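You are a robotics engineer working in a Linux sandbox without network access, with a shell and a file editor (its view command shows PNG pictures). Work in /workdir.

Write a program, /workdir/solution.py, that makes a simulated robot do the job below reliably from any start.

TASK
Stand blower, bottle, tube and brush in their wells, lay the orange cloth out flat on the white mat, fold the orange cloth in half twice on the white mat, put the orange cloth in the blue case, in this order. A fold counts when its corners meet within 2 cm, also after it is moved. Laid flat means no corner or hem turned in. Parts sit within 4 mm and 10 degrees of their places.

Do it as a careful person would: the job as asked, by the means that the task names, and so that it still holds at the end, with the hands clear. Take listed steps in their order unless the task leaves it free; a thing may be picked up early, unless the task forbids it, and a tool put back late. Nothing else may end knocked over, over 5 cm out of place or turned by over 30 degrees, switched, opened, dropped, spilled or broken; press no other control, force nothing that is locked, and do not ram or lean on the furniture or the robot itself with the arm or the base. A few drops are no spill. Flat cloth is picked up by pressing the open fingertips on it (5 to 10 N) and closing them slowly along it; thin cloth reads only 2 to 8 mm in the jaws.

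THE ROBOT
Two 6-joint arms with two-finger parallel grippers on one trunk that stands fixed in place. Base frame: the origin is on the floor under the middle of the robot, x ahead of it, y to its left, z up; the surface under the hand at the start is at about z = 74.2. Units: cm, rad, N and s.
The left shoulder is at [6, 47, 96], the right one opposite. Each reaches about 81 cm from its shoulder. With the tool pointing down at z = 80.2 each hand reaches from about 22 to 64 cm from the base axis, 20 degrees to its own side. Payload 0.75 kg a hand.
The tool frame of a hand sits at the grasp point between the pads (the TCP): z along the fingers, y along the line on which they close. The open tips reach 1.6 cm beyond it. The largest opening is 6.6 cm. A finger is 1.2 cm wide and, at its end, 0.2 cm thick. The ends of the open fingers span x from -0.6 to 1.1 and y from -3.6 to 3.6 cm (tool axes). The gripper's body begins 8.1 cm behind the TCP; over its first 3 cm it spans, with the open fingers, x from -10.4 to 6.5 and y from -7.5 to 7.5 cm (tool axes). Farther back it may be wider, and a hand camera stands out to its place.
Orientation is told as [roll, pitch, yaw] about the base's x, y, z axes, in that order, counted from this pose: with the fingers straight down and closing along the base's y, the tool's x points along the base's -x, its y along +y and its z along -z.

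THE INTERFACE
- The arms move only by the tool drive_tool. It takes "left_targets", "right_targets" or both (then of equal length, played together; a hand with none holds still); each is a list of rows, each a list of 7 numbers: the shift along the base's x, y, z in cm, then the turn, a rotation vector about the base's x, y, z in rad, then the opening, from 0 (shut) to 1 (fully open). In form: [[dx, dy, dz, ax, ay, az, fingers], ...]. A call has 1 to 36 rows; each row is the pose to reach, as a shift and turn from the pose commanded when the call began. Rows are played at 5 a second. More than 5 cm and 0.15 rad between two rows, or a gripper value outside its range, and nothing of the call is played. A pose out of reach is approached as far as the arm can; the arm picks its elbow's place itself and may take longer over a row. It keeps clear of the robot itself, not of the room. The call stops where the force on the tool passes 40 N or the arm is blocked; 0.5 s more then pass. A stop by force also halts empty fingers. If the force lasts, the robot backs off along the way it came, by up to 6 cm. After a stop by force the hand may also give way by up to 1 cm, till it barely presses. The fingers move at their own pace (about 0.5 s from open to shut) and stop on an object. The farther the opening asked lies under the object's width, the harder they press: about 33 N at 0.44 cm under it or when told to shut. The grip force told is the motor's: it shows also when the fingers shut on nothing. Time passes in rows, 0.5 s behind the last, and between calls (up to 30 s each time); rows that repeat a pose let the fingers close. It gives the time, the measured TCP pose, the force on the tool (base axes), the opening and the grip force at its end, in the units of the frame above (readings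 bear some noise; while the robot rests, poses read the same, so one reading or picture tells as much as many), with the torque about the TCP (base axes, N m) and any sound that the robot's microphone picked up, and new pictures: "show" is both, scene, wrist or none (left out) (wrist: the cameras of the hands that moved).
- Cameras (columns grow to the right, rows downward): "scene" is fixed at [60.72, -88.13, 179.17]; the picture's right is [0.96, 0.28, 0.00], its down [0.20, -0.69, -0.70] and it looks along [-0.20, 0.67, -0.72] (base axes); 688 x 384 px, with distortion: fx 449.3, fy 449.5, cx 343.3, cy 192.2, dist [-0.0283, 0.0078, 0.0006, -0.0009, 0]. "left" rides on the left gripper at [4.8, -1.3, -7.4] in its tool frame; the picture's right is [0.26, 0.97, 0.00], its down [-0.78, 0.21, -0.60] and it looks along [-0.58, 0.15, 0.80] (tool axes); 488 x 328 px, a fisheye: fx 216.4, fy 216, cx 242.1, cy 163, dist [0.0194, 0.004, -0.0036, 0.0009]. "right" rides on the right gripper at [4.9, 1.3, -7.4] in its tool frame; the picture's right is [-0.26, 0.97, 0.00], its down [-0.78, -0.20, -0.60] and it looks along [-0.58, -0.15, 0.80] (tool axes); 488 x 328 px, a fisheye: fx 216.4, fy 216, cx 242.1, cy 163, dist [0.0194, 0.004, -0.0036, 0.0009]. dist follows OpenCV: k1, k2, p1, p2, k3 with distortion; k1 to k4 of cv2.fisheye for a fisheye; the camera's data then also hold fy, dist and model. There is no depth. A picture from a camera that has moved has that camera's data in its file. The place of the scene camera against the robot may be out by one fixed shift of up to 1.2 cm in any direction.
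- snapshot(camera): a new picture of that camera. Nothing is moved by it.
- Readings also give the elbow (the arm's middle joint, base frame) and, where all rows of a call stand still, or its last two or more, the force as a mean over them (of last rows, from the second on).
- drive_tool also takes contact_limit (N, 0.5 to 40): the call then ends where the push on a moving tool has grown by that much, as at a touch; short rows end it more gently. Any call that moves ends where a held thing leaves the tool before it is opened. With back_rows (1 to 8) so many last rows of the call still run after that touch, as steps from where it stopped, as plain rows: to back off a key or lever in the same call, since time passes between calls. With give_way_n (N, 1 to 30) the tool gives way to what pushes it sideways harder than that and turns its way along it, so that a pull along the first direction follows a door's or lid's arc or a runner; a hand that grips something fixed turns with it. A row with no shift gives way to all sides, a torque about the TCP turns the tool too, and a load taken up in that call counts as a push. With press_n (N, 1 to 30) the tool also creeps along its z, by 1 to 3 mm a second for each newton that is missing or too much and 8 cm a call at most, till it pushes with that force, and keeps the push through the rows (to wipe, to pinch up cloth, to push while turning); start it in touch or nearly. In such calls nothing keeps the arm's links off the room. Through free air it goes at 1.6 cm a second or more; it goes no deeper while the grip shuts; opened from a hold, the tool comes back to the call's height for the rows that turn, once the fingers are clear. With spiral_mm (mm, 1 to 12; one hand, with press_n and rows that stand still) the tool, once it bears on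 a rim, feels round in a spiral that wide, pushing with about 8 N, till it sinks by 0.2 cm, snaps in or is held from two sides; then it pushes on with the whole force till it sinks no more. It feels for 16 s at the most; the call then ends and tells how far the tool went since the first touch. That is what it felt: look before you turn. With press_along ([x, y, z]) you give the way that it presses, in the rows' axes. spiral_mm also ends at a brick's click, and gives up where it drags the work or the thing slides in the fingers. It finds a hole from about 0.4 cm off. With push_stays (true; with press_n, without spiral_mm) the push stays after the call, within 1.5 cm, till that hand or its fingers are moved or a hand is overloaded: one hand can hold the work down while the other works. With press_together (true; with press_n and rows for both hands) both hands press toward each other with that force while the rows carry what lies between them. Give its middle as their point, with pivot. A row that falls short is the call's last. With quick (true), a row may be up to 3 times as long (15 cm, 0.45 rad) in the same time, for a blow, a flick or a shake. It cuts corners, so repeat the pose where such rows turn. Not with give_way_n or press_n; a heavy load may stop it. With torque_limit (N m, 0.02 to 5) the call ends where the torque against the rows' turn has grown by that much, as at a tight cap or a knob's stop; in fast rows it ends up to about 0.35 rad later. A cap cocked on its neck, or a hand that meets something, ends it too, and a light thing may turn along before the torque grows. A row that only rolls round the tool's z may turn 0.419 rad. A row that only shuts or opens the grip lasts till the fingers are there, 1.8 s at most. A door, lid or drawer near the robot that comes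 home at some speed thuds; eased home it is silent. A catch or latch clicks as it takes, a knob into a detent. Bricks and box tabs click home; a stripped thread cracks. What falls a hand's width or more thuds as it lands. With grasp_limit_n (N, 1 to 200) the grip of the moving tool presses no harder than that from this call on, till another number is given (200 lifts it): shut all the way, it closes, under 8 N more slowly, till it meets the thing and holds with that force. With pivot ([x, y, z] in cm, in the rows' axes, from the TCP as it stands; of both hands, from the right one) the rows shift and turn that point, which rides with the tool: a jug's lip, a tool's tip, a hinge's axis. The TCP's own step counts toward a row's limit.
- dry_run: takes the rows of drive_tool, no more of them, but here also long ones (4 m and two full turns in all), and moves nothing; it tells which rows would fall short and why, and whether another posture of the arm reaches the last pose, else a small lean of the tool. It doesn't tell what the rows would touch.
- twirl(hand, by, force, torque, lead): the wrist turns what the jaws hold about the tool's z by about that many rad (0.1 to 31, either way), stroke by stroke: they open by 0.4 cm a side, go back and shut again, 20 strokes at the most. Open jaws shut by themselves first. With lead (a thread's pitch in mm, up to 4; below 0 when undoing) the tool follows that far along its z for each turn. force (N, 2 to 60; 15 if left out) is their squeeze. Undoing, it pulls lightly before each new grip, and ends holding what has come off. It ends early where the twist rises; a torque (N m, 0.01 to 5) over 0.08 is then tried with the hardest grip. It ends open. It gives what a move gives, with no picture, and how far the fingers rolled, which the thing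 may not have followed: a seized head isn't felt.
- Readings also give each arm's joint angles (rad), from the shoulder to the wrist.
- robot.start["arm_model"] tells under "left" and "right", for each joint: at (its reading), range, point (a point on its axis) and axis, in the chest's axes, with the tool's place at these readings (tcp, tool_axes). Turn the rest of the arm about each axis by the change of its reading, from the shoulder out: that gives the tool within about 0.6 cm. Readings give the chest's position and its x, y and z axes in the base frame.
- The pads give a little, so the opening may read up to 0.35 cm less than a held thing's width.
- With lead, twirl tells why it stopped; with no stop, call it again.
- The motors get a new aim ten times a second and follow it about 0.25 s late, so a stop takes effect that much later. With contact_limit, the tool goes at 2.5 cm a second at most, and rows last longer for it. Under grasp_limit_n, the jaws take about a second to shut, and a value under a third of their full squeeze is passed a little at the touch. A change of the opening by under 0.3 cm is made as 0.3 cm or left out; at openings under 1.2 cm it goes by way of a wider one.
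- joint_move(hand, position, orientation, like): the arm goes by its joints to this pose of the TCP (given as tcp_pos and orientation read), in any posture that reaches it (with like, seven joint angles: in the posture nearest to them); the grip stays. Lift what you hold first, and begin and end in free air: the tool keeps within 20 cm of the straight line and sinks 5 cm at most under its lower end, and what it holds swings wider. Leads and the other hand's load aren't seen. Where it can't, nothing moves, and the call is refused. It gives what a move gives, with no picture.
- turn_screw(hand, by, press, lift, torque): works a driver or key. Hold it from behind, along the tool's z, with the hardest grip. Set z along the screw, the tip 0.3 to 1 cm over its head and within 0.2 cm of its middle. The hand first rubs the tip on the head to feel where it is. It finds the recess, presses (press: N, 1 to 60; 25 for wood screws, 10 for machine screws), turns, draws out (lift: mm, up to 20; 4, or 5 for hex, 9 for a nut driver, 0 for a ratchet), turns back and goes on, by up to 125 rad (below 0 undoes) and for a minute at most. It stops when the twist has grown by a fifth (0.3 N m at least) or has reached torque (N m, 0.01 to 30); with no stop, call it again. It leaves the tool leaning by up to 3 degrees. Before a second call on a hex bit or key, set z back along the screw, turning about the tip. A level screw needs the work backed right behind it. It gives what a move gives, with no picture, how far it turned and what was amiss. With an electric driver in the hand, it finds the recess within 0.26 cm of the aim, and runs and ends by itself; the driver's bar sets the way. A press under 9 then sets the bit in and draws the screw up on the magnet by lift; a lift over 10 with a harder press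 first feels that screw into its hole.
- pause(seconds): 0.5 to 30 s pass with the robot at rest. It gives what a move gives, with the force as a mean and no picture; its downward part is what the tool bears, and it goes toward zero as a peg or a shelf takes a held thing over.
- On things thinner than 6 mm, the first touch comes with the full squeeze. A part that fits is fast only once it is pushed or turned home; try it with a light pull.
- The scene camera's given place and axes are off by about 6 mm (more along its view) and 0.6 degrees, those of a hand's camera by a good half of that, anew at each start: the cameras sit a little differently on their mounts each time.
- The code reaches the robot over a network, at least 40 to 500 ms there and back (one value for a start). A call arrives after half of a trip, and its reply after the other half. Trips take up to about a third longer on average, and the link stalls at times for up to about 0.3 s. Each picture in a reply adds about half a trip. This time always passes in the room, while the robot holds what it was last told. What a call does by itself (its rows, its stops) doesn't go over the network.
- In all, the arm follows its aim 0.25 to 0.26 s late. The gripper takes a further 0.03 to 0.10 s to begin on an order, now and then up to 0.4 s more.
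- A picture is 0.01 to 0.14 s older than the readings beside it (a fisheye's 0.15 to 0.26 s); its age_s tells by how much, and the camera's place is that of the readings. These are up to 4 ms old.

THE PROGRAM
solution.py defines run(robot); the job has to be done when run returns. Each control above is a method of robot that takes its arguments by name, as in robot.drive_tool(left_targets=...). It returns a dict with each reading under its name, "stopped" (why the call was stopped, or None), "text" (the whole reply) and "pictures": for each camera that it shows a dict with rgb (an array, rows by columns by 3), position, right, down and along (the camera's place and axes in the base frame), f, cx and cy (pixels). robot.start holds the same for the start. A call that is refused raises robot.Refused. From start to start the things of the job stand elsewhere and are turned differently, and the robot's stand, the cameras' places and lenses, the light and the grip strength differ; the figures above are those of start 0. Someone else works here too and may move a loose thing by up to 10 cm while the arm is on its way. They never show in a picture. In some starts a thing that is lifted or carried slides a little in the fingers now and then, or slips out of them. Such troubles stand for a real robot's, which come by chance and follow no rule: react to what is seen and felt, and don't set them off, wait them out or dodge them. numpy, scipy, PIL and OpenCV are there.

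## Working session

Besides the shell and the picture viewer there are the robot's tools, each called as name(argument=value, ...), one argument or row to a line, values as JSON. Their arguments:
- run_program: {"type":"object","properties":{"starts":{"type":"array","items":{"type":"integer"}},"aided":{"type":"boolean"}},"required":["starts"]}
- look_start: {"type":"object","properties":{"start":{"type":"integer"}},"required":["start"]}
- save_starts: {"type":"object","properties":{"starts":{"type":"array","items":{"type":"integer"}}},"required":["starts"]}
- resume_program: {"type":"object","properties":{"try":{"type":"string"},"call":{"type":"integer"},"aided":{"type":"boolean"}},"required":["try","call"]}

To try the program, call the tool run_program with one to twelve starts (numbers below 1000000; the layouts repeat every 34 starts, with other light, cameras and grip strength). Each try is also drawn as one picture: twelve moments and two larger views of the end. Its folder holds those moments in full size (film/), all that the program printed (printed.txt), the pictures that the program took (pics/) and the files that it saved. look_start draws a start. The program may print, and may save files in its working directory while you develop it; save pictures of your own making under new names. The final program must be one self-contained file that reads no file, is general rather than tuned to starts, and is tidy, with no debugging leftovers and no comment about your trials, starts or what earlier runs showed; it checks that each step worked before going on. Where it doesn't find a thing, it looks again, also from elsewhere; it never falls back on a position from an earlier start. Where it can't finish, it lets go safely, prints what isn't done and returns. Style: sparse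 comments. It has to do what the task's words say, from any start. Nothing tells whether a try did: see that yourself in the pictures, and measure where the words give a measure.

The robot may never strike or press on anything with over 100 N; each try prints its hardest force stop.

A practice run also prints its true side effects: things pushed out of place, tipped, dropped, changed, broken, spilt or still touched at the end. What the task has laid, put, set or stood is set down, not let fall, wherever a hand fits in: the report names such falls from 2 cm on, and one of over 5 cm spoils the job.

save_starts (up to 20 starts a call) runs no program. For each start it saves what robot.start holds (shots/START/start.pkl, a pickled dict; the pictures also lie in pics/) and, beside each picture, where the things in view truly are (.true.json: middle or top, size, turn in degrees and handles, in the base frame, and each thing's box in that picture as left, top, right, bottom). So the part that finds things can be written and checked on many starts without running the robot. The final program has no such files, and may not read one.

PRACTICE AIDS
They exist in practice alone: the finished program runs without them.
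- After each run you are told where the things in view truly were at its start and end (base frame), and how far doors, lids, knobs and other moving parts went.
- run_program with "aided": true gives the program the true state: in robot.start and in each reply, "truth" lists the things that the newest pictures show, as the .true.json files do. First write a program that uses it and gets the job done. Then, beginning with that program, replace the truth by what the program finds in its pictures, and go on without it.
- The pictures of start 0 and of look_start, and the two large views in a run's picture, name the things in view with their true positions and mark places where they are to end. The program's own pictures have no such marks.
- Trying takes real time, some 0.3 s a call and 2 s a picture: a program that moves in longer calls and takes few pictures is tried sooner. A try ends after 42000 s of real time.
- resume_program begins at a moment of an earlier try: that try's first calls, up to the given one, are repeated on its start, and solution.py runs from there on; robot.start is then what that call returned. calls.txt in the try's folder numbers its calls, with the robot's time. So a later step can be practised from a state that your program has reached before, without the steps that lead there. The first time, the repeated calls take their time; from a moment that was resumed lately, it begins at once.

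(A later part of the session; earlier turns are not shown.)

View /workdir/v/a.png

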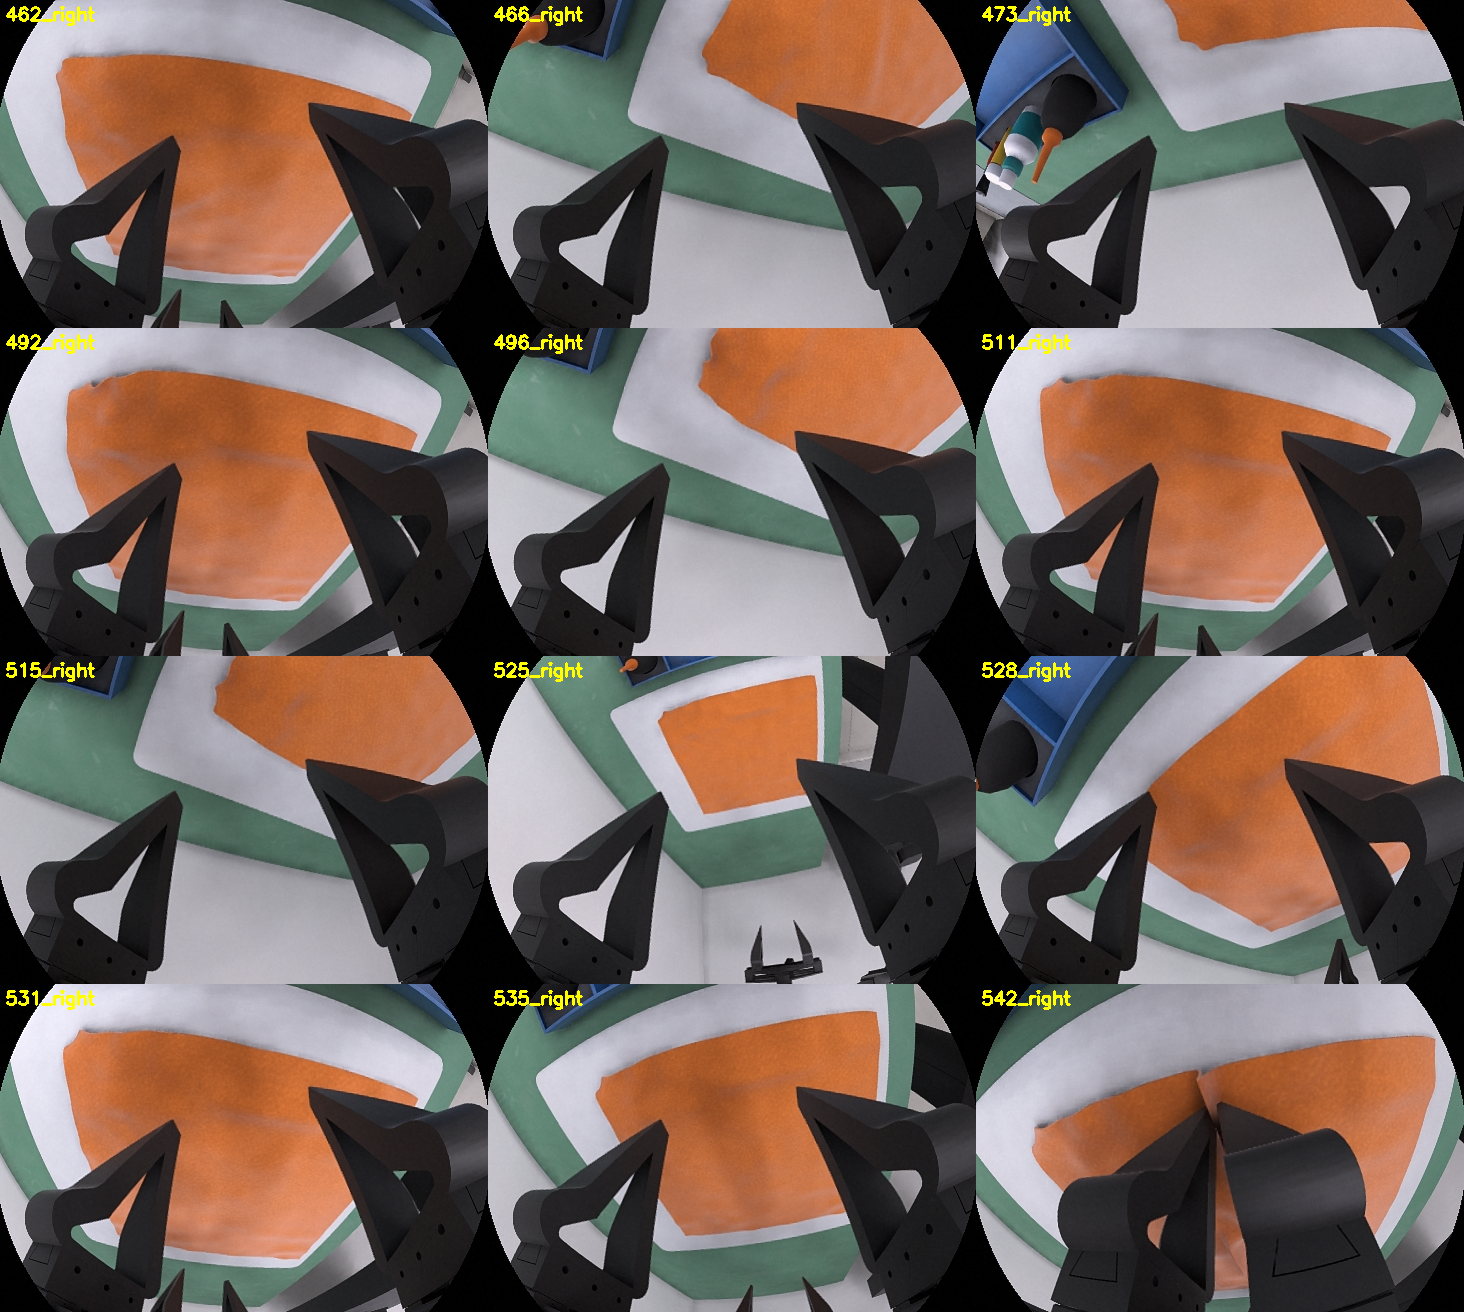

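```bash
cd /workdir && cat src/e_outline.py src/h_job.py
```

```text
# ---------------------------------------------------------------- seeing cloth

SIDE = 29.8
# after no, one and two folds: least and most area, shortest and longest sides, deepest dent at the corners
SHAPES = ((805, 920, (27.5, 31.5), 1.2),
          (390, 470, ([13.2, 13.2, 28, 28], [15.9, 15.9, 31, 31]), 1.3),
          (180, 245, (12.8, 15.9), (1.5, 1.85, 1.5, 1.5)))


def is_orange(rgb):
    red, green, blue = np.moveaxis(rgb, -1, 0)
    clipped = red > 238
    return np.maximum(red - green, clipped * (red - blue)) > 0.085 * (rgb.sum(-1) + 20)


class Vertex:
    """A place where the outline turns sharply; it may be a corner of the cloth or only the end of a fold."""

    def __init__(self, outline, index):
        self.point = outline.at(index)
        self.ways, self.runs, lines, bends = [], [], [], []
        for sense in (1, -1):
            points = outline.at(index + sense * np.arange(3, 14))
            way = np.linalg.svd(points - points.mean(0))[2][0]
            way *= np.sign(way @ (points[-1] - points[0]))
            self.ways.append(way)
            lines.append(points.mean(0))
            bends.append(np.abs(cross(way, points - points.mean(0))).max())
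            self.runs.append(outline.straight_run(index, sense))
        self.angle = np.arccos(np.clip(self.ways[0] @ self.ways[1], -1, 1))
        self.outward = -unit(self.ways[0] + self.ways[1])
        tip = lines[0] + self.ways[0] * cross(lines[1] - lines[0], self.ways[1]) / (cross(*self.ways) + 1e-6)
        self.blunt, self.bend = norm(tip - self.point), max(bends)
        self.score = np.exp(-((self.angle - np.pi / 2) / 0.3) ** 2 - (self.blunt / 0.8) ** 2 - (self.bend / 0.25) ** 2)


class Outline:
    """The outline of the cloth on the table, counterclockwise, as some pictures agree on it."""

    STEP = 0.25

    def __init__(self, views, centre):
        self.views = views
        self.grid = Grid(centre, 42, 0.14)
        cloth, bare = np.any([self.cover(view) for view in views], 0)
        mask = cv2.morphologyEx((cloth & ~bare).astype(np.uint8), cv2.MORPH_CLOSE, np.ones((3, 3)))
        contours = cv2.findContours(mask, cv2.RETR_EXTERNAL, cv2.CHAIN_APPROX_NONE)[0]
        self.area = max(map(cv2.contourArea, contours), default=0) * self.grid.step**2
        if self.area < 50:
            raise Lost("the cloth is not in sight")
        contour = max(contours, key=cv2.contourArea)
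        self.mask = cv2.drawContours(np.zeros_like(mask), [contour], -1, 1, -1) > 0
        self.centre = at_height(self.grid.xy[self.mask].mean(0), MAT_Z)
        self.unseen = at_height(self.grid.xy[ndimage.binary_dilation(self.mask, iterations=2) & ~cloth & ~bare], MAT_Z)
        self.whole = len(self.unseen) < 25
        points = ndimage.gaussian_filter1d(self.grid.origin + self.grid.step * contour[:, 0, ::-1], 1.2, axis=0, mode="wrap")
        if cross(points, np.roll(points, -1, 0)).sum() < 0:
            points = points[::-1]
        length = np.r_[0, np.cumsum(norm(np.diff(points, axis=0)))]
        self.points = at_height(np.c_[[np.interp(np.arange(0, length[-1], self.STEP), length, c) for c in points.T]].T, MAT_Z)
        ahead, behind = (unit(np.roll(self.points, shift, 0) - self.points) for shift in (-7, 7))
        sharpness = np.where(cross(ahead, behind) > 0, (ahead * behind).sum(1), -1)
        peaks = (sharpness > -0.8) & (sharpness == ndimage.maximum_filter1d(sharpness, 13, mode="wrap"))
        self.vertices = [Vertex(self, index) for index in np.flatnonzero(peaks)]

    def cover(self, view):
        """Where the picture shows cloth, and where it shows that there is none."""
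        rgb = self.grid.draw(view, view.colours(), MAT_Z + 0.1)
        orange = is_orange(rgb)
        return orange, ~orange & ((rgb.max(-1) > 85) | (greenness(rgb) > 0.06))

    def moved_in(self, view):
        return np.sum(ndimage.binary_erosion(self.mask, iterations=9) & self.cover(view)[1]) * self.grid.step**2 > 14

    def at(self, index):
        return self.points[index % len(self.points)]

    def straight_run(self, index, sense):
        """For how many steps from this point on the outline stays about straight."""
        points = self.at(index + sense * np.arange(int(SIDE / self.STEP) + 4))
        for count in range(8, len(points), 2):
            chord = points[count] - points[0]
            if np.abs(cross(unit(chord), points[:count] - points[0])).max() > 0.3 + 0.03 * norm(chord):
                break
        return count - 2

    def depth(self, points):
        """How far points lie inside the outline."""
        contour = self.points[:, :2].astype(np.float32)
        return np.array([cv2.pointPolygonTest(contour, (float(x), float(y)), True) for x, y, _ in np.atleast_2d(points)])

    def quad(self, yaw=0.0):
        """Where straight lines fitted to the four sides meet, counterclockwise from the near right."""
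        corners = at_height(cv2.boxPoints(cv2.minAreaRect(self.points[:, :2].astype(np.float32))), MAT_Z)
        middle = corners.mean(0)
        corners = np.array(sorted(corners, key=lambda corner: wrap(bearing(corner - middle) - yaw)))
        for _ in range(2):
            lines = []
            for a, b in zip(corners, np.roll(corners, -1, 0)):
                share, inside = (self.points - a) @ (b - a) / norm(b - a) ** 2, cross(unit(b - a), self.points - a)
                near = self.points[(np.abs(share - 0.5) < 0.42) & (inside < 4)]
                if len(near) < 8:
                    return corners
                fit = cv2.fitLine(near[:, :2].astype(np.float32), cv2.DIST_L1, 0, 0.01, 0.01).ravel()
                lines.append((at_height(fit[2:], MAT_Z), at_height(fit[:2], 0.0)))
            corners = np.array([p + u * cross(q - p, v) / (cross(u, v) + 1e-6) for (p, u), (q, v) in zip(lines[-1:] + lines, lines)])
        return corners

    def corners(self):
        """As quad, but told by the outline close to each corner."""
        quad, corners = self.quad(), []
        for corner, *neighbours in zip(quad, np.roll(quad, 1, 0), np.roll(quad, -1, 0)):
            near = self.points[norm(self.points - corner) < 3.5] - corner
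            corners.append(corner + sum(np.percentile(near @ way, 80) * way for way in unit(corner - np.array(neighbours))))
        return np.array(corners)

    def sides(self):
        """The lengths of the right, far, left and near side."""
        return norm(np.roll(self.quad(), -1, 0) - self.quad())

    def yaw(self):
        near_right, far_right, far_left, near_left = self.quad()
        return bearing(far_right + far_left - near_right - near_left)

    def long_bearing(self):
        """The bearing of the long sides, between ahead to the right and back to the left."""
        return (self.yaw() + np.pi / 2 * (np.argmax(self.sides()) % 2) + np.pi / 4) % np.pi - np.pi / 4

    def dents(self):
        """How far the outline falls short of its four corners, and of its sides at the most."""
        corners = self.quad()
        along = np.vstack([np.linspace(a, b, 21)[2:-2] for a, b in zip(corners, np.roll(corners, -1, 0))])
        return -self.depth(corners), -self.depth(along).min()

    def is_folded(self, times, scale=1.0):
        """Whether this is the outline of the whole cloth, a half or a quarter of it, with nothing turned in or standing out."""
        least, most, (short, long), dent = SHAPES[times]
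        sides, (corners, along) = np.sort(self.sides()) / scale, self.dents()
        return least < self.area / scale**2 < most and along < np.min(dent) + 0.3 and np.all([corners < dent, sides > short, sides < long])


# ---------------------------------------------------------------- the job

ROUNDS = 190


class Job(Folder):
    def __init__(self, robot):
        super().__init__(robot)
        self.cloth_state = "not laid flat, folded or in the case"

    def pack_items(self):
        self.locate_case()
        for item in self.items:
            self.pack(item)
            log("PACKED", item.name, self.reading["t"])  #D
        self.heap = self.heap[:0]

    def next_step(self, outline, folds):
        """What to do with the cloth as it is seen now, and with how many sound folds that leaves it."""
        if folds == 2 and outline.area < 280 and outline.sides()[2] > 15.6:
            return self.aim_anew, 0
        if folds == 2 and outline.is_folded(2):
            if norm(self.off_place(outline)) > 1.2:
                return self.slide, 2
            if self.gapes(outline):
                return (self.unfold, 0) if self.creased else (self.iron_stack, 2)
            return self.stow, 2
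        dent = outline.dents()[0].max()
        if folds == 1 and not self.creased and 380 < outline.area < 470 and dent < 2.5:
            return self.crease, 1
        if folds == 1 and outline.is_folded(1) and self.misses < MISSES:
            if abs(outline.long_bearing()) > 0.13:
                return self.turn, 1
            if norm(self.off_place(outline)) > 1.5:
                return self.slide, 1
            return self.second_fold, 2
        if outline.area > 755 and outline.sides().min() > 25.5 and dent < 3:
            on_mat = np.abs(self.mat.local(outline.points)).max() < MAT_HALF
            if self.strokes[4] < 3 and not (on_mat and abs(outline.yaw()) < 0.12 and norm(outline.centre - self.flat_place()) < 3):
                return self.square_up, 0
            if self.short_hem(outline) is not None:
                return self.smooth, 0
            if on_mat and outline.area > 795:
                if self.has_curls(outline) and self.strokes[5] < 3 - (dent > 1.2):
                    return self.uncurl, 0
                if outline.is_folded(0) and np.all(self.rises < STANDING) and outline.depth(outline.corners()).min() > -1.2 * BLUNT:
                    return self.first_fold, 1
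            if dent > 1.5:
                return self.turn_over, 0
        return self.spread_once, 0

    def pack_cloth(self):
        """Where a step has gone wrong it is tried again, or the cloth is spread anew."""
        folds, stuck = 0, False
        folds = V.get("folds", 0)  #D
        for _ in range(ROUNDS):
            if folds == 2:
                self.park(self.left)
                self.locate_case()
            outline = self.see_cloth(37 - 5 * folds)
            log("   shape", folds, outline.sides(), *outline.dents(), "CALL", self.ncalls); rel(self, "   true")  #D
            if folds == 2 and self.case.gap(outline.centre) < 6:
                if self.in_case(outline) and outline.is_folded(2, 1.04):
                    self.cloth_state = None
                    return
                folds = 0
            try:
                step, after = (self.spread_once, 0) if stuck else self.next_step(outline, folds)
                log("STEP", step.__name__)  #D
                folds, stuck = min(folds, after), False
                self.cloth_state = ("not laid flat, folded or in the case", "not folded twice or in the case", "not in the case")[folds]
                step(outline)
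                folds = after
            except (Lost, OutOfReach) as trouble:
                log("LOST", repr(trouble), traceback.format_exc()[-300:] if isinstance(trouble, OutOfReach) else "")  #D
                stuck = isinstance(trouble, OutOfReach)
                self.drop_safely()
        raise Trouble("the cloth does not come right")

    def let_go_of_all(self):
        if self.held:
            self.rid_hand()
        self.drop_safely()
        self.park(*self.arms)

    def undone(self):
        missing = [f"the {item.name} is not in its well" for item in self.items if item not in self.packed]
        return missing + [f"the cloth is {self.cloth_state}"] * bool(self.cloth_state)
```

```bash
cd /workdir && sed -n 1,300p src/f_cloth.py
```

```text
# ---------------------------------------------------------------- handling cloth

FOREARM = 30.3
HAND_BALLS = np.array([(-8, 0, -11, 2.5), (-4, 0, -11, 2.5), (4.5, 0, -9, 2.5), (0, 5, -10.5, 2.5), (0, -5, -10.5, 2.5),
                       (0, 0, -12, 3.5), (0, 0, -18, 4), (0, 0, -4.5, 2.5), (0, 0, -1, 1.5)])
HAND_CROSS = np.array([*itertools.product((-11, 6.5), (-3, 3), (-8.1, -13)), *itertools.product((-3.5, 3.5), (-7.5, 7.5), (-8.1, -13)),
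                       *itertools.product((-4.5, 4.5), (-4.5, 4.5), (-16, -20)), (7.5, 0, -6.5)])


def hand_balls(pose):
    return np.c_[pose[0] + HAND_BALLS[:, :3] @ pose[1].T, HAND_BALLS[:, 3]]


def balls_gap(a, b):
    return np.min(norm(a[:, None, :3] - b[:, :3]) - a[:, 3:] - b[:, 3])


def arms_gap(poses):
    """How near the two hands come to each other, or to the other's forearm."""
    balls = []
    for arm, (p, R) in poses.items():
        wrist = p + R @ TIP - HAND_LENGTH * R[:, 2]
        out = wrist - arm.shoulder
        elbow = wrist - out / 2 + np.sqrt(max(FOREARM**2 - out @ out / 4, 0)) * unit(np.cross(out, np.cross(UP, out)))
        balls.append(np.r_[hand_balls((p, R)), np.linspace([*wrist, 4.5], [*elbow, 4.5], 9)])
    return balls_gap(*balls)


class Grip:
    """Where the open fingertips come down on the cloth, the bearing on which they close, and how they shift meanwhile."""

    def __init__(self, point, closing, width, drift=np.zeros(3), lean=np.zeros(3), slope=0.0):
        self.point, self.closing, self.width = at_height(point, MAT_Z), closing, width
        self.drift, self.lean, self.slope = drift, lean, slope
        self.pose = None


class ClothHands(ItemHands):
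    """Looks at the cloth, pinches it and lets go of it."""

    def __init__(self, robot):
        super().__init__(robot)
        self.cloth_at = self.outline = None
        self.misses = 0
        self.wary = True

    def follow(self, paths, *arguments, **options):
        """Wherever they go, the hands keep off the walls."""
        def off_walls(p, R):
            corners = self.mat.local(p + np.vstack([HAND_CROSS, TIP]) @ R.T)
            return p - self.mat.R[:, :2] @ np.maximum(corners.max(0) + 1 - (FAR_WALL, SIDE_WALL), 0), R

        if self.mat:
            paths = {arm: [off_walls(*pose) for pose in path] for arm, path in paths.items()}
        return super().follow(paths, *arguments, **options)

    def cloth_views(self, centre, height):
        """Pictures from two sides, by both hands where both get there."""
        poses = {arm: self.viewpoint(arm, centre, height, -arm.side * np.pi / 2 - bearing(centre - arm.shoulder), 0.7, 0.37)
                 for arm in self.arms if abs(centre[1]) < 22}
        if poses and None not in poses.values() and arms_gap(poses) > 2:
            self.move({arm: [arm.raised(arm.pose, 86 - arm.pose[0][2]), pose] for arm, pose in poses.items()},
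                      dict.fromkeys(poses, 1.0), step=3.5, rest=2)
            return [self.look(arm) for arm in self.arms]
        arm = min(self.arms, key=lambda arm: norm(centre - arm.shoulder))
        return [view for swing in (0.6, -0.6) if (view := self.look_at(arm, centre, height - 5, swing))]

    def see_cloth(self, height=37.0):
        places = [self.cloth_at] + [self.mat.point(x, y) for x, y in ((-8, 35), (0, 0), (12, 35), (-5, -30))]
        for centre in [place for place in places if place is not None]:
            try:
                outline = Outline(self.cloth_views(centre, height), centre)
                if norm((outline.centre - centre)[:2]) > 9:
                    outline = Outline(self.cloth_views(outline.centre, height), outline.centre)
                if not outline.whole:
                    aim = outline.centre + (0.5, 0.2, 0) * (outline.unseen[len(outline.unseen) // 2] - outline.centre)
                    outline = Outline(outline.views + self.cloth_views(aim, height), outline.centre)
            except Lost:
                continue
            self.cloth_at, self.outline = outline.centre, outline
            note(self, outline)  #D
            return outline
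        raise Trouble("the cloth is nowhere to be seen")

    def can_take(self, arm, grip):
        pose = grip.pose = (arm.level_hand if grip.width else arm.hand)(grip.point, grip.closing, grip.lean)
        return (bool(pose) and self.room(pose, HAND_CROSS) > 1 and arm.reaches(pose, arm.raised(pose, 5))
                and max(hand_gap(pose, grip.width, self.obstacles()), balls_gap(hand_balls(pose), self.obstacles()) - 1.5 - grip.width / 2) > 0.5)

    def bear_down(self, rows, press=4, **options):
        """Plays rows of (shift, opening) while the fingertips press on the table."""
        targets = {arm.name + "_targets": [[*map(float, shift), 0.0, 0.0, 0.0, float(grip)] for shift, grip in steps]
                   for arm, steps in rows.items()}
        for arm, steps in rows.items():
            arm.grip = steps[-1][1]
        return self.call("drive_tool", **targets, press_n=press, press_along=[0, 0, -1], **options)["stopped"]

    def land(self, arms, press=4):
        for _ in range(5):
            before = {arm: arm.tip[2] for arm in arms}
            self.bear_down({arm: [(np.zeros(3), arm.grip)] * 4 for arm in arms}, press)
            if all(before[arm] - arm.tip[2] < 0.04 or arm.force[2] > press + 1.5 for arm in arms):
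                break

    def hover(self, grips, helper=()):
        """Brings the hands over their grips, and a helping hand over its pose, and sees whether the cloth is still there."""
        if not all(grip.pose or self.can_take(arm, grip) for arm, grip in grips.items()):
            raise OutOfReach("the cloth is out of reach")
        goals = {arm: arm.raised(pose, 10) for arm, pose in [(arm, grip.pose) for arm, grip in grips.items()] + [*dict(helper).items()]}
        if len(goals) == 1:
            self.take_turn(*goals)
        ways = [arm.sweep(arm.pose, goal, np.linspace(0.1, 0.9, 9)) for arm, goal in goals.items()]
        if len(goals) == 2 and min(arms_gap(dict(zip(goals, poses))) for poses in zip(*ways)) < 1.5:
            self.park(*goals)
            self.move({arm: [(arm.shoulder + (aside := rot(0.4 * arm.side * UP)) @ (p - arm.shoulder) * 0.9 + 5 * UP, aside @ R)]
                       for arm, (p, R) in goals.items()}, step=3)
        self.move({arm: [goal] for arm, goal in goals.items()}, dict.fromkeys(goals, 1.0), step=3)
        self.wary = not (self.wary and any(self.outline.moved_in(self.look(arm)) for arm in grips))
        if not self.wary:
            raise Lost("the cloth is not where it was")

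    def touch_down(self, grips, press, within=1.0):
        """Presses the fingertips, both bearing alike, on the cloth."""
        tips = {arm: grip.point + abs(grip.slope) * grip.width / 2 * UP for arm, grip in grips.items()}
        axes = {arm: rot(grip.slope * heading(grip.closing - np.pi / 2)) @ grip.pose[1] for arm, grip in grips.items()}

        def above(height):
            return {arm: [(tips[arm] + height * UP - axes[arm] @ TIP, axes[arm])] for arm in grips}

        for _ in range(3):
            self.move(above(2.5), {arm: grip.width / FULL_OPEN for arm, grip in grips.items()}, step=2)
            self.move(above(0.5), step=1.2)
            self.land(grips, press)
            miss = {arm: at_height(arm.tip - grip.point, 0.0) for arm, grip in grips.items()}
            log("  down", *[np.r_[miss[a][:2], slope(a), a.tip[2], a.force[2]] for a in grips])  #D
            tilt = {arm: (arm.slope - grip.slope) * (grip.width > 0) for arm, grip in grips.items()}
            if all(abs(tilt[arm]) < 0.014 + 0.15 * abs(grip.slope) and norm(miss[arm]) < within for arm, grip in grips.items()):
                return
            for arm in grips:
                tips[arm] = tips[arm] - 0.8 * miss[arm]
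                axes[arm] = rot(0.8 * tilt[arm] * np.cross(UP, axes[arm][:, 1])) @ axes[arm]

    def pinch(self, grips, press=4, squeeze=15, thickness=0.07, within=0.4):
        self.touch_down(grips, press, within)
        shares = np.r_[np.linspace(0, 1, 7)[1:], 1, 1]
        for _ in range(4):
            gaps = {arm: arm.opening * (arm.opening > 1.2) for arm in grips}
            stopped = self.bear_down({arm: [(s * gaps[arm] / grip.width * grip.drift, (1 - s) * gaps[arm] / FULL_OPEN) for s in shares]
                                      for arm, grip in grips.items()}, press, grasp_limit_n=squeeze)
            log("  closing", stopped, [(a.opening, self.reading[a.name + "_grasp_force"]) for a in grips])  #D
            if not stopped:
                break
        self.call("pause", seconds=1.0)
        rel(self, "  pinched")  #D
        if any(arm.opening < thickness for arm in grips):
            self.misses += 1
            self.unpinch(grips)
            raise Lost("the cloth did not come between the fingers")

    def unpinch(self, grips):
        """Opens the fingers on the table, so that they draw the pinched place smooth again."""
        self.land(grips, 3)
        shares = np.r_[np.linspace(0, 1, 7)[1:], 1]
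        rows = {}
        for arm, grip in grips.items():
            back = -rot(UP * (arm.closing - grip.closing)) @ grip.drift
            rows[arm] = [(s * back, s * grip.width / FULL_OPEN) for s in shares]
        self.bear_down(rows, 3, grasp_limit_n=200)
        self.lift_off(grips)

    def lift_off(self, arms):
        self.move({arm: [arm.raised(arm.pose, 1.5, EASY_REACH + 2), arm.raised(arm.pose, 6)] for arm in arms}, step=1.5)

    def fingertips(self, arm, track):
        """The grips with which the shut fingers can follow this track on the table without turning."""
        farthest = max(track, key=lambda point: norm(point - arm.shoulder))
        along = arm.radial_hand(farthest)[1][:, 2]
        for roll in (0, np.pi / 2, -np.pi / 2):
            grips = [Grip(point, bearing(farthest - arm.shoulder) + np.pi / 2 + roll, 0.0, lean=unit(at_height(along, 0.0)) * np.arccos(-along[2]))
                     for point in (*track[::4], farthest, track[-1])]
            if all(self.can_take(arm, grip) for grip in grips):
                yield grips[0]

    def shove(self, options, press=4, relax=False):
        """Follows the first of these tracks that are within reach with pressed fingertips, which move all layers alike."""
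        for tracks, grips in ((tracks, dict(zip(tracks, grips))) for tracks in options
                              for grips in itertools.product(*itertools.starmap(self.fingertips, tracks.items()))):
            if len(grips) == 1 or arms_gap({arm: grip.pose for arm, grip in grips.items()}) > 1.5:
                break
        else:
            raise OutOfReach("the cloth is out of reach")
        self.hover(grips)
        self.touch_down(grips, press)
        self.cloth_at = self.cloth_at + np.mean([track[-1] - track[0] for track in tracks.values()], 0)
        tell(self, "on")  #D
        ends = {arm: arm.tip + track[-1] - track[0] for arm, track in tracks.items()}
        self.bear_down({arm: [(point - track[0], 0.0) for point in [*track[1:], track[-1]]] for arm, track in tracks.items()}, press)
        tell(self, "shoved"); log("  ends", *[(arm.tip - track[-1])[:2] for arm, track in tracks.items()], *[a.force for a in grips])  #D
        if relax:
            self.bear_down({arm: [(0.8 * at_height(arm.tip - end, 0.0), 0.0)] * 2 for arm, end in ends.items()}, press)
        self.lift_off(grips)

    def release(self, sweeps):
        """Opens a little and smooths the pinched place down along each hand's sweep."""
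        self.fingers(dict.fromkeys(sweeps, 0.3), grasp_limit_n=200)
        self.trace({arm: [(arm.tip + sweep + rise * UP, arm.closing) for rise in (0, 7)] for arm, sweep in sweeps.items()}, step=1.0)

    def draw(self, routes, **options):
        """Moves hands that hold cloth."""
        stopped = self.trace(routes, **options)
        if stopped or any(arm.opening < 0.04 for arm in routes):
            log("  draw", stopped, [a.opening for a in routes])  #D
            raise Lost("the cloth has slipped")

    def drop_safely(self):
        """Lays down on the mat whatever cloth is still in a hand."""
        holding = [arm for arm in self.arms if arm.grip == 0 and arm.opening > 0.04]
        empty = [arm for arm in self.arms if arm not in holding]
        if empty:
            self.park(*empty)
            self.fingers(dict.fromkeys(empty, 1.0), grasp_limit_n=200)
        if holding:
            middle = np.mean([arm.tip for arm in holding], 0)
            high = max(middle[2], MAT_Z + 14)
            for x, y in ((-8, 2), (-2, 8), (0, 14)):
                place = self.mat.point(x, y * sum(arm.side for arm in holding), 1.5)
                stations = at_height(middle, high), at_height(place, high), place
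                with contextlib.suppress(OutOfReach):
                    self.trace({arm: [(arm.tip + station - middle, arm.closing) for station in stations] for arm in holding})
                    break
            else:
                self.move({arm: [(at_height(arm.pose[0], high), arm.pose[1])]
                           + [arm.radial_hand(self.mat.point(-5, 12 * arm.side, z)) for z in (14, 1.5)] for arm in holding})
            self.fingers(dict.fromkeys(holding, 0.6), grasp_limit_n=200)
            self.lift_off(holding)
            self.cloth_at = self.mat.point(-4, 0)


# ---------------------------------------------------------------- spreading the cloth

# a swing that throws the hanging cloth out behind the hands: how far they are short of their goal, and how high
SWING = (19, 31.5), (31, 31.5), (20, 25), (15, 15), (11, 11), (6, 7)
RAISING = (8, 0), (20, 0.3), (28, 0.65), (33, 1)
# how high a corner of the flat cloth may seem to stand, and how far it may fall short
CURL, BLUNT = np.array([0.55, 0.55, 0.42, 0.55]), 0.75
# corners that stay higher than this would get tucked in by a fold, or gape
STANDING = 1.0, 0.7, 0.5, 1.0


class Hang:
    """Where both hands are while the cloth hangs between them, to be laid down away from the robot (way 1) or towards it (-1)."""

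    def __init__(self, mat, grips, turns, way):
        self.mat, self.grips, self.turns, self.way = mat, grips, turns, way
        left, right = (grip.point + grip.drift for grip in grips.values())
        self.first, self.half = (left + right) / 2, norm(left - right) / 2 - 0.5
        self.skew, self.aside = wrap(bearing(left - right) - np.pi / 2 - mat.yaw), 0.0

    def at(self, x, z, share=1.0):
        """Each hand's point and closing, this share of the way from the grips to a hem held at x across the mat."""
        centre = at_height(self.first + share * (self.mat.point(x, self.aside) - self.first), MAT_Z + z)
        across = heading(self.mat.yaw + np.pi / 2 + (1 - share) * self.skew)
        places = {}
        for arm, grip in self.grips.items():
            inset = 1.3 + (grip.width - 0.6) * np.cos(grip.closing + self.turns[arm] - self.mat.yaw) ** 2
            places[arm] = (centre + arm.side * self.half * across - share * self.way * inset * self.mat.R[:, 0],
                           grip.closing + share * self.turns[arm])
        return places

    def poses(self, *place):
        return {arm: arm.hand(*hold) for arm, hold in self.at(*place).items()}

    def keep_off(self, balls, end):
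        """Shifts the lay to the left till the right hand stays clear of these balls."""
        def gap(aside):
            self.aside = aside
            poses = [self.poses(end - back * self.way, z)[arm] for back, z in ((11, 9), (6, 6), (0, 0))]
            poses.append((poses[2][0] - 2 * self.mat.R[:, 1], poses[2][1]))
            body = poses[2][0] + HAND_CROSS @ poses[2][1].T
            return min(0, body[:, 2].min() - MAT_Z - 0.5, *[hand_gap(pose, 4.0, balls) for pose in poses])

        arm = [*self.grips][1]
        self.aside = max(np.arange(0, 8, 0.5), key=gap)

    def gap(self):
        return min(arms_gap({arm: grip.pose for arm, grip in self.grips.items()}), arms_gap(self.poses(-16, 0)) - 4 * (self.half > 10.5),
                   *[arms_gap(self.poses(0, z, share)) for z, share in RAISING])


class Spreader(ClothHands):
    """Hangs the cloth by its likeliest corners and lays it down, again and again, till it lies flat."""

    def __init__(self, robot):
        super().__init__(robot)
        self.stale = 0  # how often a nearly flat cloth has been laid again without being turned
        self.held_line, self.repeats = self.left.shoulder, 0  # the middle of the line by which it was last hung, and how often
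        self.strokes = np.zeros(6)  # since then, how often each side was smoothed, the cloth squared up, and its corners uncurled
        self.rises = np.zeros(4)
```

```bash
cd /workdir && sed -n 300,572p src/f_cloth.py
```

```text
        self.rises = np.zeros(4)

    def corner_grips(self, arm, outline, vertex, toward):
        """Ways to pinch a vertex. Cloth rises in a fold when the fingers close along a hem; on the bias it only shrinks."""
        width = 3.6 + 0.7 * (self.misses % 3)
        grips = []
        for way in sorted(vertex.ways, key=lambda way: -way @ toward, reverse=self.misses % 2 == 1):
            inward = np.cross(UP, way) * np.sign(cross(vertex.outward, way))
            point = vertex.point + (width / 2 + 0.7 + 1.3 / np.tan(np.clip(vertex.angle, 0.7, 1.8))) * way + 1.3 * inward
            grips += [Grip(point, bearing(way) + flip, width, width / 2 * way) for flip in (0, np.pi)]
        for skew in np.arange(1, 13) * np.pi / 6 + np.pi / 3:
            grips.append(Grip(vertex.point - 3.4 * vertex.outward, bearing(vertex.outward) + skew, 5.2))
        for rank, grip in enumerate(grips):
            grip.rank = min(rank // 2, 3)
            if outline.depth(grip.point)[0] > 0.6 and self.case.gap(grip.point) > 4 and self.can_take(arm, grip):
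                yield grip

    @staticmethod
    def twist(arm, point, closing):
        return wrap(closing - np.pi / 2 - bearing(point - arm.shoulder))

    def turns_freely(self, arm, grip, stations):
        """Whether the wrist can follow to these (point, turn)."""
        start = self.twist(arm, grip.point, grip.closing) + bearing(grip.point - arm.shoulder)
        return all(abs(start + turn - bearing(point - arm.shoulder)) < 2.65 for point, turn in [(grip.point, 0)] + stations)

    def drape(self, outline, vertex):
        """The left hand hangs the cloth by one corner and draws it out across the mat; gives whether it could."""
        arm = self.left
        end = next((p for y in np.arange(-11, 10) if norm(((p := self.mat.point(-6, y)) - arm.shoulder)[:2]) < 64.5), self.mat.point(-6, 10))
        start = self.mat.point(-6, min(self.mat.local(end)[1] + 55, 47))
        turn = wrap(self.mat.yaw - np.pi / 2 - bearing(vertex.outward))
        for grip, turn in itertools.product(self.corner_grips(arm, outline, vertex, -vertex.outward), (turn, turn - 2 * np.pi * np.sign(turn))):
            early = turn - np.clip(turn, -1, 1)
            if self.turns_freely(arm, grip, [(start, early), (end, turn)]):
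                break
        else:
            return False
        log("drape", outline.vertices.index(vertex), grip.rank, self.mat.local(grip.point), grip.closing, turn)  #D
        self.hover({arm: grip})
        self.pinch({arm: grip})
        early, late, way = grip.closing + early, grip.closing + turn, unit(end - start)
        self.draw({arm: [(grip.point + 12 * UP, grip.closing), (start + 42 * UP, early)]}, step=2.5)
        self.cloth_at = end - 17 * way
        self.draw({arm: [(start + 4 * way + 36 * UP, early), (start + 22 * way + 25 * UP, late),
                         (end - 7 * way + 4 * UP, late), (end + 0.6 * UP, late)]})
        self.unpinch({arm: grip})
        return True

    def lay_plan(self, outline, a, b):
        """How the left hand takes vertex a and the right hand b, or None."""
        line = b.point - a.point
        turn = wrap(self.mat.yaw - np.pi / 2 - bearing(line))
        if abs(turn) > 1.9:
            return None
        way = -np.sign(cross(line, outline.centre - a.point))
        options, turns = [], {}
        for arm, vertex in zip(self.arms, (a, b)):
            turns[arm] = turn + np.clip(wrap(self.mat.yaw + np.arctan2(arm.side, way) - bearing(vertex.outward) - turn), -1.2, 1.2)
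            stations = [(self.mat.point(x, 11 * arm.side), turns[arm]) for x in (-20, 15)]
            options.append([grip for grip in self.corner_grips(arm, outline, vertex, arm.side * line) if self.turns_freely(arm, grip, stations)][:4])
        hangs = [Hang(self.mat, dict(zip(self.arms, grips)), turns, way) for grips in itertools.product(*options)]
        return min([hang for hang in hangs if hang.gap() > 1.5], default=None,
                   key=lambda hang: sum(grip.rank for grip in hang.grips.values()) - 0.1 * min(hang.gap(), 8))

    def free_sweep(self, arm, sweep, opening):
        """As much of the sweep as keeps the hand off the case and what stands in it."""
        (p, R), walls = arm.pose, self.case.spheres()
        for share in np.linspace(0, 1, 11):
            pose = p + (share + 0.1) * sweep, R
            if min(hand_gap(pose, opening, walls) - 0.2, hand_gap(pose, opening, self.obstacles()) + 0.6) < 0:
                break
        log("   sweep", share)  #D
        return share * sweep

    def lay(self, hang, taut):
        """Swings the cloth out and lays it down. The hands come down inwards, which keeps the held corners from turning
        under, and then open on the mat while they draw the hem straight."""
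        def along(*places, **options):
            self.draw({arm: [hang.at(*place)[arm] for place in places] for arm in self.arms}, **options)

        grips, way, across = hang.grips, hang.way, self.mat.R[:, 1]
        self.hover(grips)
        self.pinch(grips)
        self.cloth_at = self.mat.centre
        along(*[(0, z, share) for z, share in RAISING])
        while hang.half < 17 and not taut:
            hang.half += 0.6
            along((0, 33), step=0.5)
            reached, pull = (self.left.tip - self.right.tip) @ across / 2, (self.right.force - self.left.force) @ across / 2
            log("   pull", hang.half, reached, pull)  #D
            if pull > 9 or (pull > 3 and reached < hang.half - 0.25):
                hang.half = reached - 0.5
                break
        near, far = max(STAND_X + 4.5 - self.mat.centre[0], -28), min(66.5 - self.mat.centre[0], FAR_WALL - 9)
        end = min(self.mat.local(self.flat_place())[0] + 15 * way, far - 1)
        hang.keep_off(self.obstacles(), end)
        self.held_line = self.mat.point(end, hang.aside)
        along((end - 7 * way, 31.5), rest=4)
        swing = [hang.poses(np.clip(end - back * way, near, far), z) for back, z in SWING]
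        self.follow({arm: [poses[arm] for poses in swing] for arm in grips}, rest=0, quick=True)
        along((end - 2 * way, 4), (end, 2.8))
        hang.half -= np.clip((arms_gap(hang.poses(end, 0)) - 1) / 2, 0, 2)
        along((end, 0.6), step=0.8)
        self.land(grips, 2)
        sweeps = {arm: self.free_sweep(arm, 5 * arm.side * across, grip.width) for arm, grip in grips.items()}
        self.bear_down({arm: [(share * sweeps[arm], min(1, 1.5 * share) * grip.width / FULL_OPEN)
                              for share in np.r_[np.linspace(0.1, 1, 10), 1]] for arm, grip in grips.items()}, 2, grasp_limit_n=200)
        self.lift_off(grips)

    def haul(self, outline):
        """Lifts the cloth by any place that a hand can take and brings it to the mat."""
        inside = outline.grid.xy[::14, ::14][outline.mask[::14, ::14]]
        places = sorted(at_height(inside, MAT_Z), key=lambda place: norm(place - outline.centre))
        for place, arm, swing in itertools.product(places, self.arms, (0, 0.7, -0.7, 1.4, -1.4)):
            grip = Grip(place, bearing(place - arm.shoulder) + np.pi / 2 + swing, 5.0)
            if outline.depth(place)[0] > 2 and self.can_take(arm, grip) and hand_gap(grip.pose, grip.width, self.case.spheres()) > 0.5:
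                log("haul", arm.name, place)  #D
                self.hover({arm: grip})
                self.pinch({arm: grip}, press=7)
                self.draw({arm: [(place + 32 * UP, grip.closing)]})
                return self.drop_safely()
        raise Trouble("the cloth is out of reach")

    def flat_place(self):
        return self.mat.point(*np.clip((42.5, 6) - self.mat.centre[:2], (-2.5, -2), (2, 0)))

    def square_up(self, outline):
        """On its own side, each hand draws the corner that leads the way to where the flat cloth belongs."""
        starts = outline.centre + 0.8 * (outline.quad() - outline.centre)
        goals = self.flat_place() + 0.41 * SIDE * np.array([(-1, -1, 0), (1, -1, 0), (1, 1, 0), (-1, 1, 0)]) @ self.mat.R.T
        self.strokes[4] += 1
        leading = {arm: far if (goals - starts)[[near, far], 0].sum() > 0 else near for arm, near, far in ((self.left, 3, 2), (self.right, 0, 1))}
        self.shove({arm: np.linspace(starts[i], goals[i], 12) + inset * unit(outline.centre - starts[i]) for arm, i in leading.items()}
                   for inset in (0, 2, 4))

    def short_hem(self, outline):
        """The side that most needs smoothing, or None."""
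        dents = outline.dents()[0]
        short = (28.6, 28.7, 28.7, 29.3) - outline.sides() + max(815 - outline.area, 0) / 40 - (0.4, 0.9, 0.4, 1.2) * self.strokes[:4]
        need = (short > 0) | (np.maximum(dents, np.roll(dents, -1)) > 1.7) & (self.strokes[:4] == 0)
        return next((side for side in (1, 3, 0, 2) if need[side] and self.strokes[side] < 2), None)

    def smooth(self, outline):
        """Both hands stroke a hem that lies short out to its corners."""
        side, corners = self.short_hem(outline), outline.quad()
        side = V.pop("side", side)  #D
        self.strokes[side] += 1
        ends = corners[list(((0, 1), (2, 1), (2, 3), (3, 0))[side])]
        middle, inward = ends.mean(0), np.cross(UP, unit(corners[side - 3] - corners[side]))
        options = []
        for arm, way in zip(self.arms, unit(ends - middle)):
            tracks = (middle + np.linspace((SIDE / 2 - 5.4) * way + inward, SIDE / 2 * way, 9) + inset * inward - short * way
                      for short, inset in sorted(itertools.product((0, 3.5, 7), (1, 2.5, 4, 6)), key=sum) if inset < 5 or outline.sides()[side] < 27.6)
            options.append(list(itertools.islice((track for track in tracks if any(self.fingertips(arm, track))), 3)))
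        log("  stroke", side, [o and ((o[0][0] - middle) @ inward, norm(o[0][0] - middle)) for o in options])  #D
        try:
            self.shove((dict(zip(self.arms, pair)) for pair in itertools.product(*options)), relax=True)
        except OutOfReach:
            self.strokes[side] = 9

    def rises_from(self, poses, corners):
        """How high corners stand. Each hand looks low across the cloth, so a raised tip shows beyond its place."""
        if None in poses.values():
            return np.zeros(len(poses))
        self.move({arm: [pose] for arm, pose in poses.items()}, dict.fromkeys(poses, 1.0), step=3, rest=2)
        rises = []
        for arm, corner in zip(poses, corners):
            view, grid = self.mat.trued(self.look(arm)), Grid(corner, 7, 0.1)
            cloth = grid.xy[is_orange(grid.draw(view, view.colours(), MAT_Z + 0.1))] - corner[:2]
            ray = corner - view.p
            way = unit(ray[:2])
            rises.append(np.max(cloth[np.abs(cross(way, cloth)) < 1.7] @ way, initial=0) * -ray[2] / norm(ray[:2]))
            rise_note(self, view, corner, rises[-1])  #D
        return np.array(rises)

    def has_curls(self, outline):
        """Whether a corner of the flat cloth stands up or is turned in."""
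        corners = outline.corners()
        spots = corners[2:].mean(0), corners[:2].mean(0)
        for pair in ([1, 2], [0, 3]):
            poses = {arm: self.viewpoint(arm, spot, 14, bearing(corner - spot) - bearing(spot - arm.shoulder), 0.22, 0.2)
                     for arm, spot, corner in zip(self.arms, spots, corners[pair])}
            self.rises[pair] = self.rises_from(poses, corners[pair])
        self.move({arm: [arm.raised(arm.pose, 8)] for arm in self.arms}, step=3)
        log("  blunt", -outline.depth(corners))  #D
        return np.any(self.rises > CURL) or outline.depth(corners).min() < -BLUNT

    def handiest(self, arm, grips):
        """Of these grips, the one within reach that twists the wrist least."""
        grips = [grip for grip in grips if self.can_take(arm, grip) and self.turns_freely(arm, grip, [])]
        return min(grips, key=lambda grip: abs(self.twist(arm, grip.point, grip.closing)), default=None)

    def iron(self, arm, tip, way, length, press):
        """One finger holds the cloth down while the other strokes this way, up to the tip."""
        grip = self.handiest(arm, [Grip(tip - (length + 0.3) * way, bearing(sense * way), 0.01, slope=0.25 / press * sense) for sense in (1, -1)])
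        if grip:
            self.hover({arm: grip})
            self.touch_down({arm: grip}, press, 0.4)
            self.bear_down({arm: [(share * length / 2 * way, share * length / FULL_OPEN) for share in np.r_[np.linspace(0.2, 1, 5), 1, 1]]},
                           press, grasp_limit_n=200)
            self.lift_off([arm])
        tell(self, "ironed" if grip else "no iron"); near(self, "ironed", arm)  #D

    def crimp(self, arm, corner, way, inward):
        """A pinch along the hem bends a corner down that would spring up again if it were only pressed flat."""
        grip = self.handiest(arm, [Grip(corner + 2 * way + 0.7 * inward, bearing(sense * way), 3.6, 1.8 * way) for sense in (1, -1)])
        if grip:
            self.hover({arm: grip})
            self.pinch({arm: grip}, thickness=-1)
            near(self, "crimped", arm)  #D
            self.unpinch({arm: grip})
        tell(self, "crimped" if grip else "no crimp"); near(self, "after", arm)  #D

    def uncurl(self, outline):
        """Standing corners are crimped along one hem, the next time along the other, and at last only ironed."""
        corners, earlier = outline.corners(), int(self.strokes[5])
        self.strokes[5] += 1
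        self.strokes[:4] = np.minimum(self.strokes[:4], 1)
        for index, (arm, corner) in enumerate(zip((self.right, self.right, self.left, self.left), corners)):
            depth = outline.depth(corner)[0]
            if self.rises[index] > (2, 2, 1)[earlier] * CURL[index] or depth < -BLUNT:
                self.iron(arm, corner, unit(corner - outline.centre), np.clip(0.2 - 2 * depth, 2.2, 5), 5)
            if self.rises[index] > CURL[index] and earlier < 2:
                self.crimp(arm, corner, *unit(corners[np.roll((3 - index, index ^ 1), earlier)] - corner))

    def was_held(self, a, b):
        return norm((a.point + b.point) / 2 - self.held_line) < 4.5

    def pair_score(self, outline, a, b):
        """How much is to be gained by holding two vertices, and whether they are seen to be the ends of a straight hem."""
        line = b.point - a.point
        apart = norm(line)
        in_line = min(max(way @ line for way in a.ways), -min(way @ line for way in b.ways)) > 0.96 * apart
        hem = in_line and abs(apart - SIDE) < 2
        depths = cross(unit(line), outline.grid.xy[outline.mask] - a.point[:2])
        beyond = np.mean(depths > 0)
        score = (a.score + 0.15) * (b.score + 0.15) * np.exp(-abs(apart - SIDE) / 15 - min(beyond, 1 - beyond) / 0.25)
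        if hem:
            # the swing opens what is turned in at the far end, but not along the sides
            filled = np.sum(np.abs(depths) < 24) * outline.grid.step**2 / (24 * SIDE)
            score *= 3 + 6 * min(filled, 1) ** 10
        if apart > SIDE + 2 and outline.area > 380:
            score *= 0.25
        if abs(line @ self.mat.R[:, 1]) > 0.7 * apart:
            score *= 0.3**self.stale
        if self.was_held(a, b) and outline.area < 540:
            score *= 0.2**self.repeats
        return score * (1 if beyond > 0.5 else 2), hem

    def turn_over(self, outline):
        """A corner that is turned under can only be stroked out once it lies on top."""
        self.spread_once(outline, over=True)

    def spread_once(self, outline, over=False):
        self.strokes = np.zeros(6)
        couples = [(a, b) for a, b in itertools.permutations(outline.vertices, 2) if norm(a.point - b.point) > 15 and outline.area > 260]
        for (score, hem), a, b in sorted([(self.pair_score(outline, a, b), a, b) for a, b in couples], key=lambda option: -option[0][0]):
            hang = self.lay_plan(outline, a, b)
            if hang:
                log("lay", outline.vertices.index(a), outline.vertices.index(b), score, hem, [g.rank for g in hang.grips.values()], hang.skew, hang.way, self.stale)  #D
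                if over:
                    hang.way = -hang.way
                repeats = 1 + self.repeats * self.was_held(a, b)
                self.lay(hang, hem)
                self.repeats = repeats
                self.stale = self.stale + 1 if outline.area > 540 and abs(hang.skew) < 0.8 else 0
                return
        vertices = outline.vertices if self.case.gap(outline.centre) > 0 else []
        for vertex in sorted(vertices, key=lambda v: -(v.score + 0.2) * norm(v.point - outline.centre) ** 2):
            if self.drape(outline, vertex):
                return
        self.haul(outline)
```

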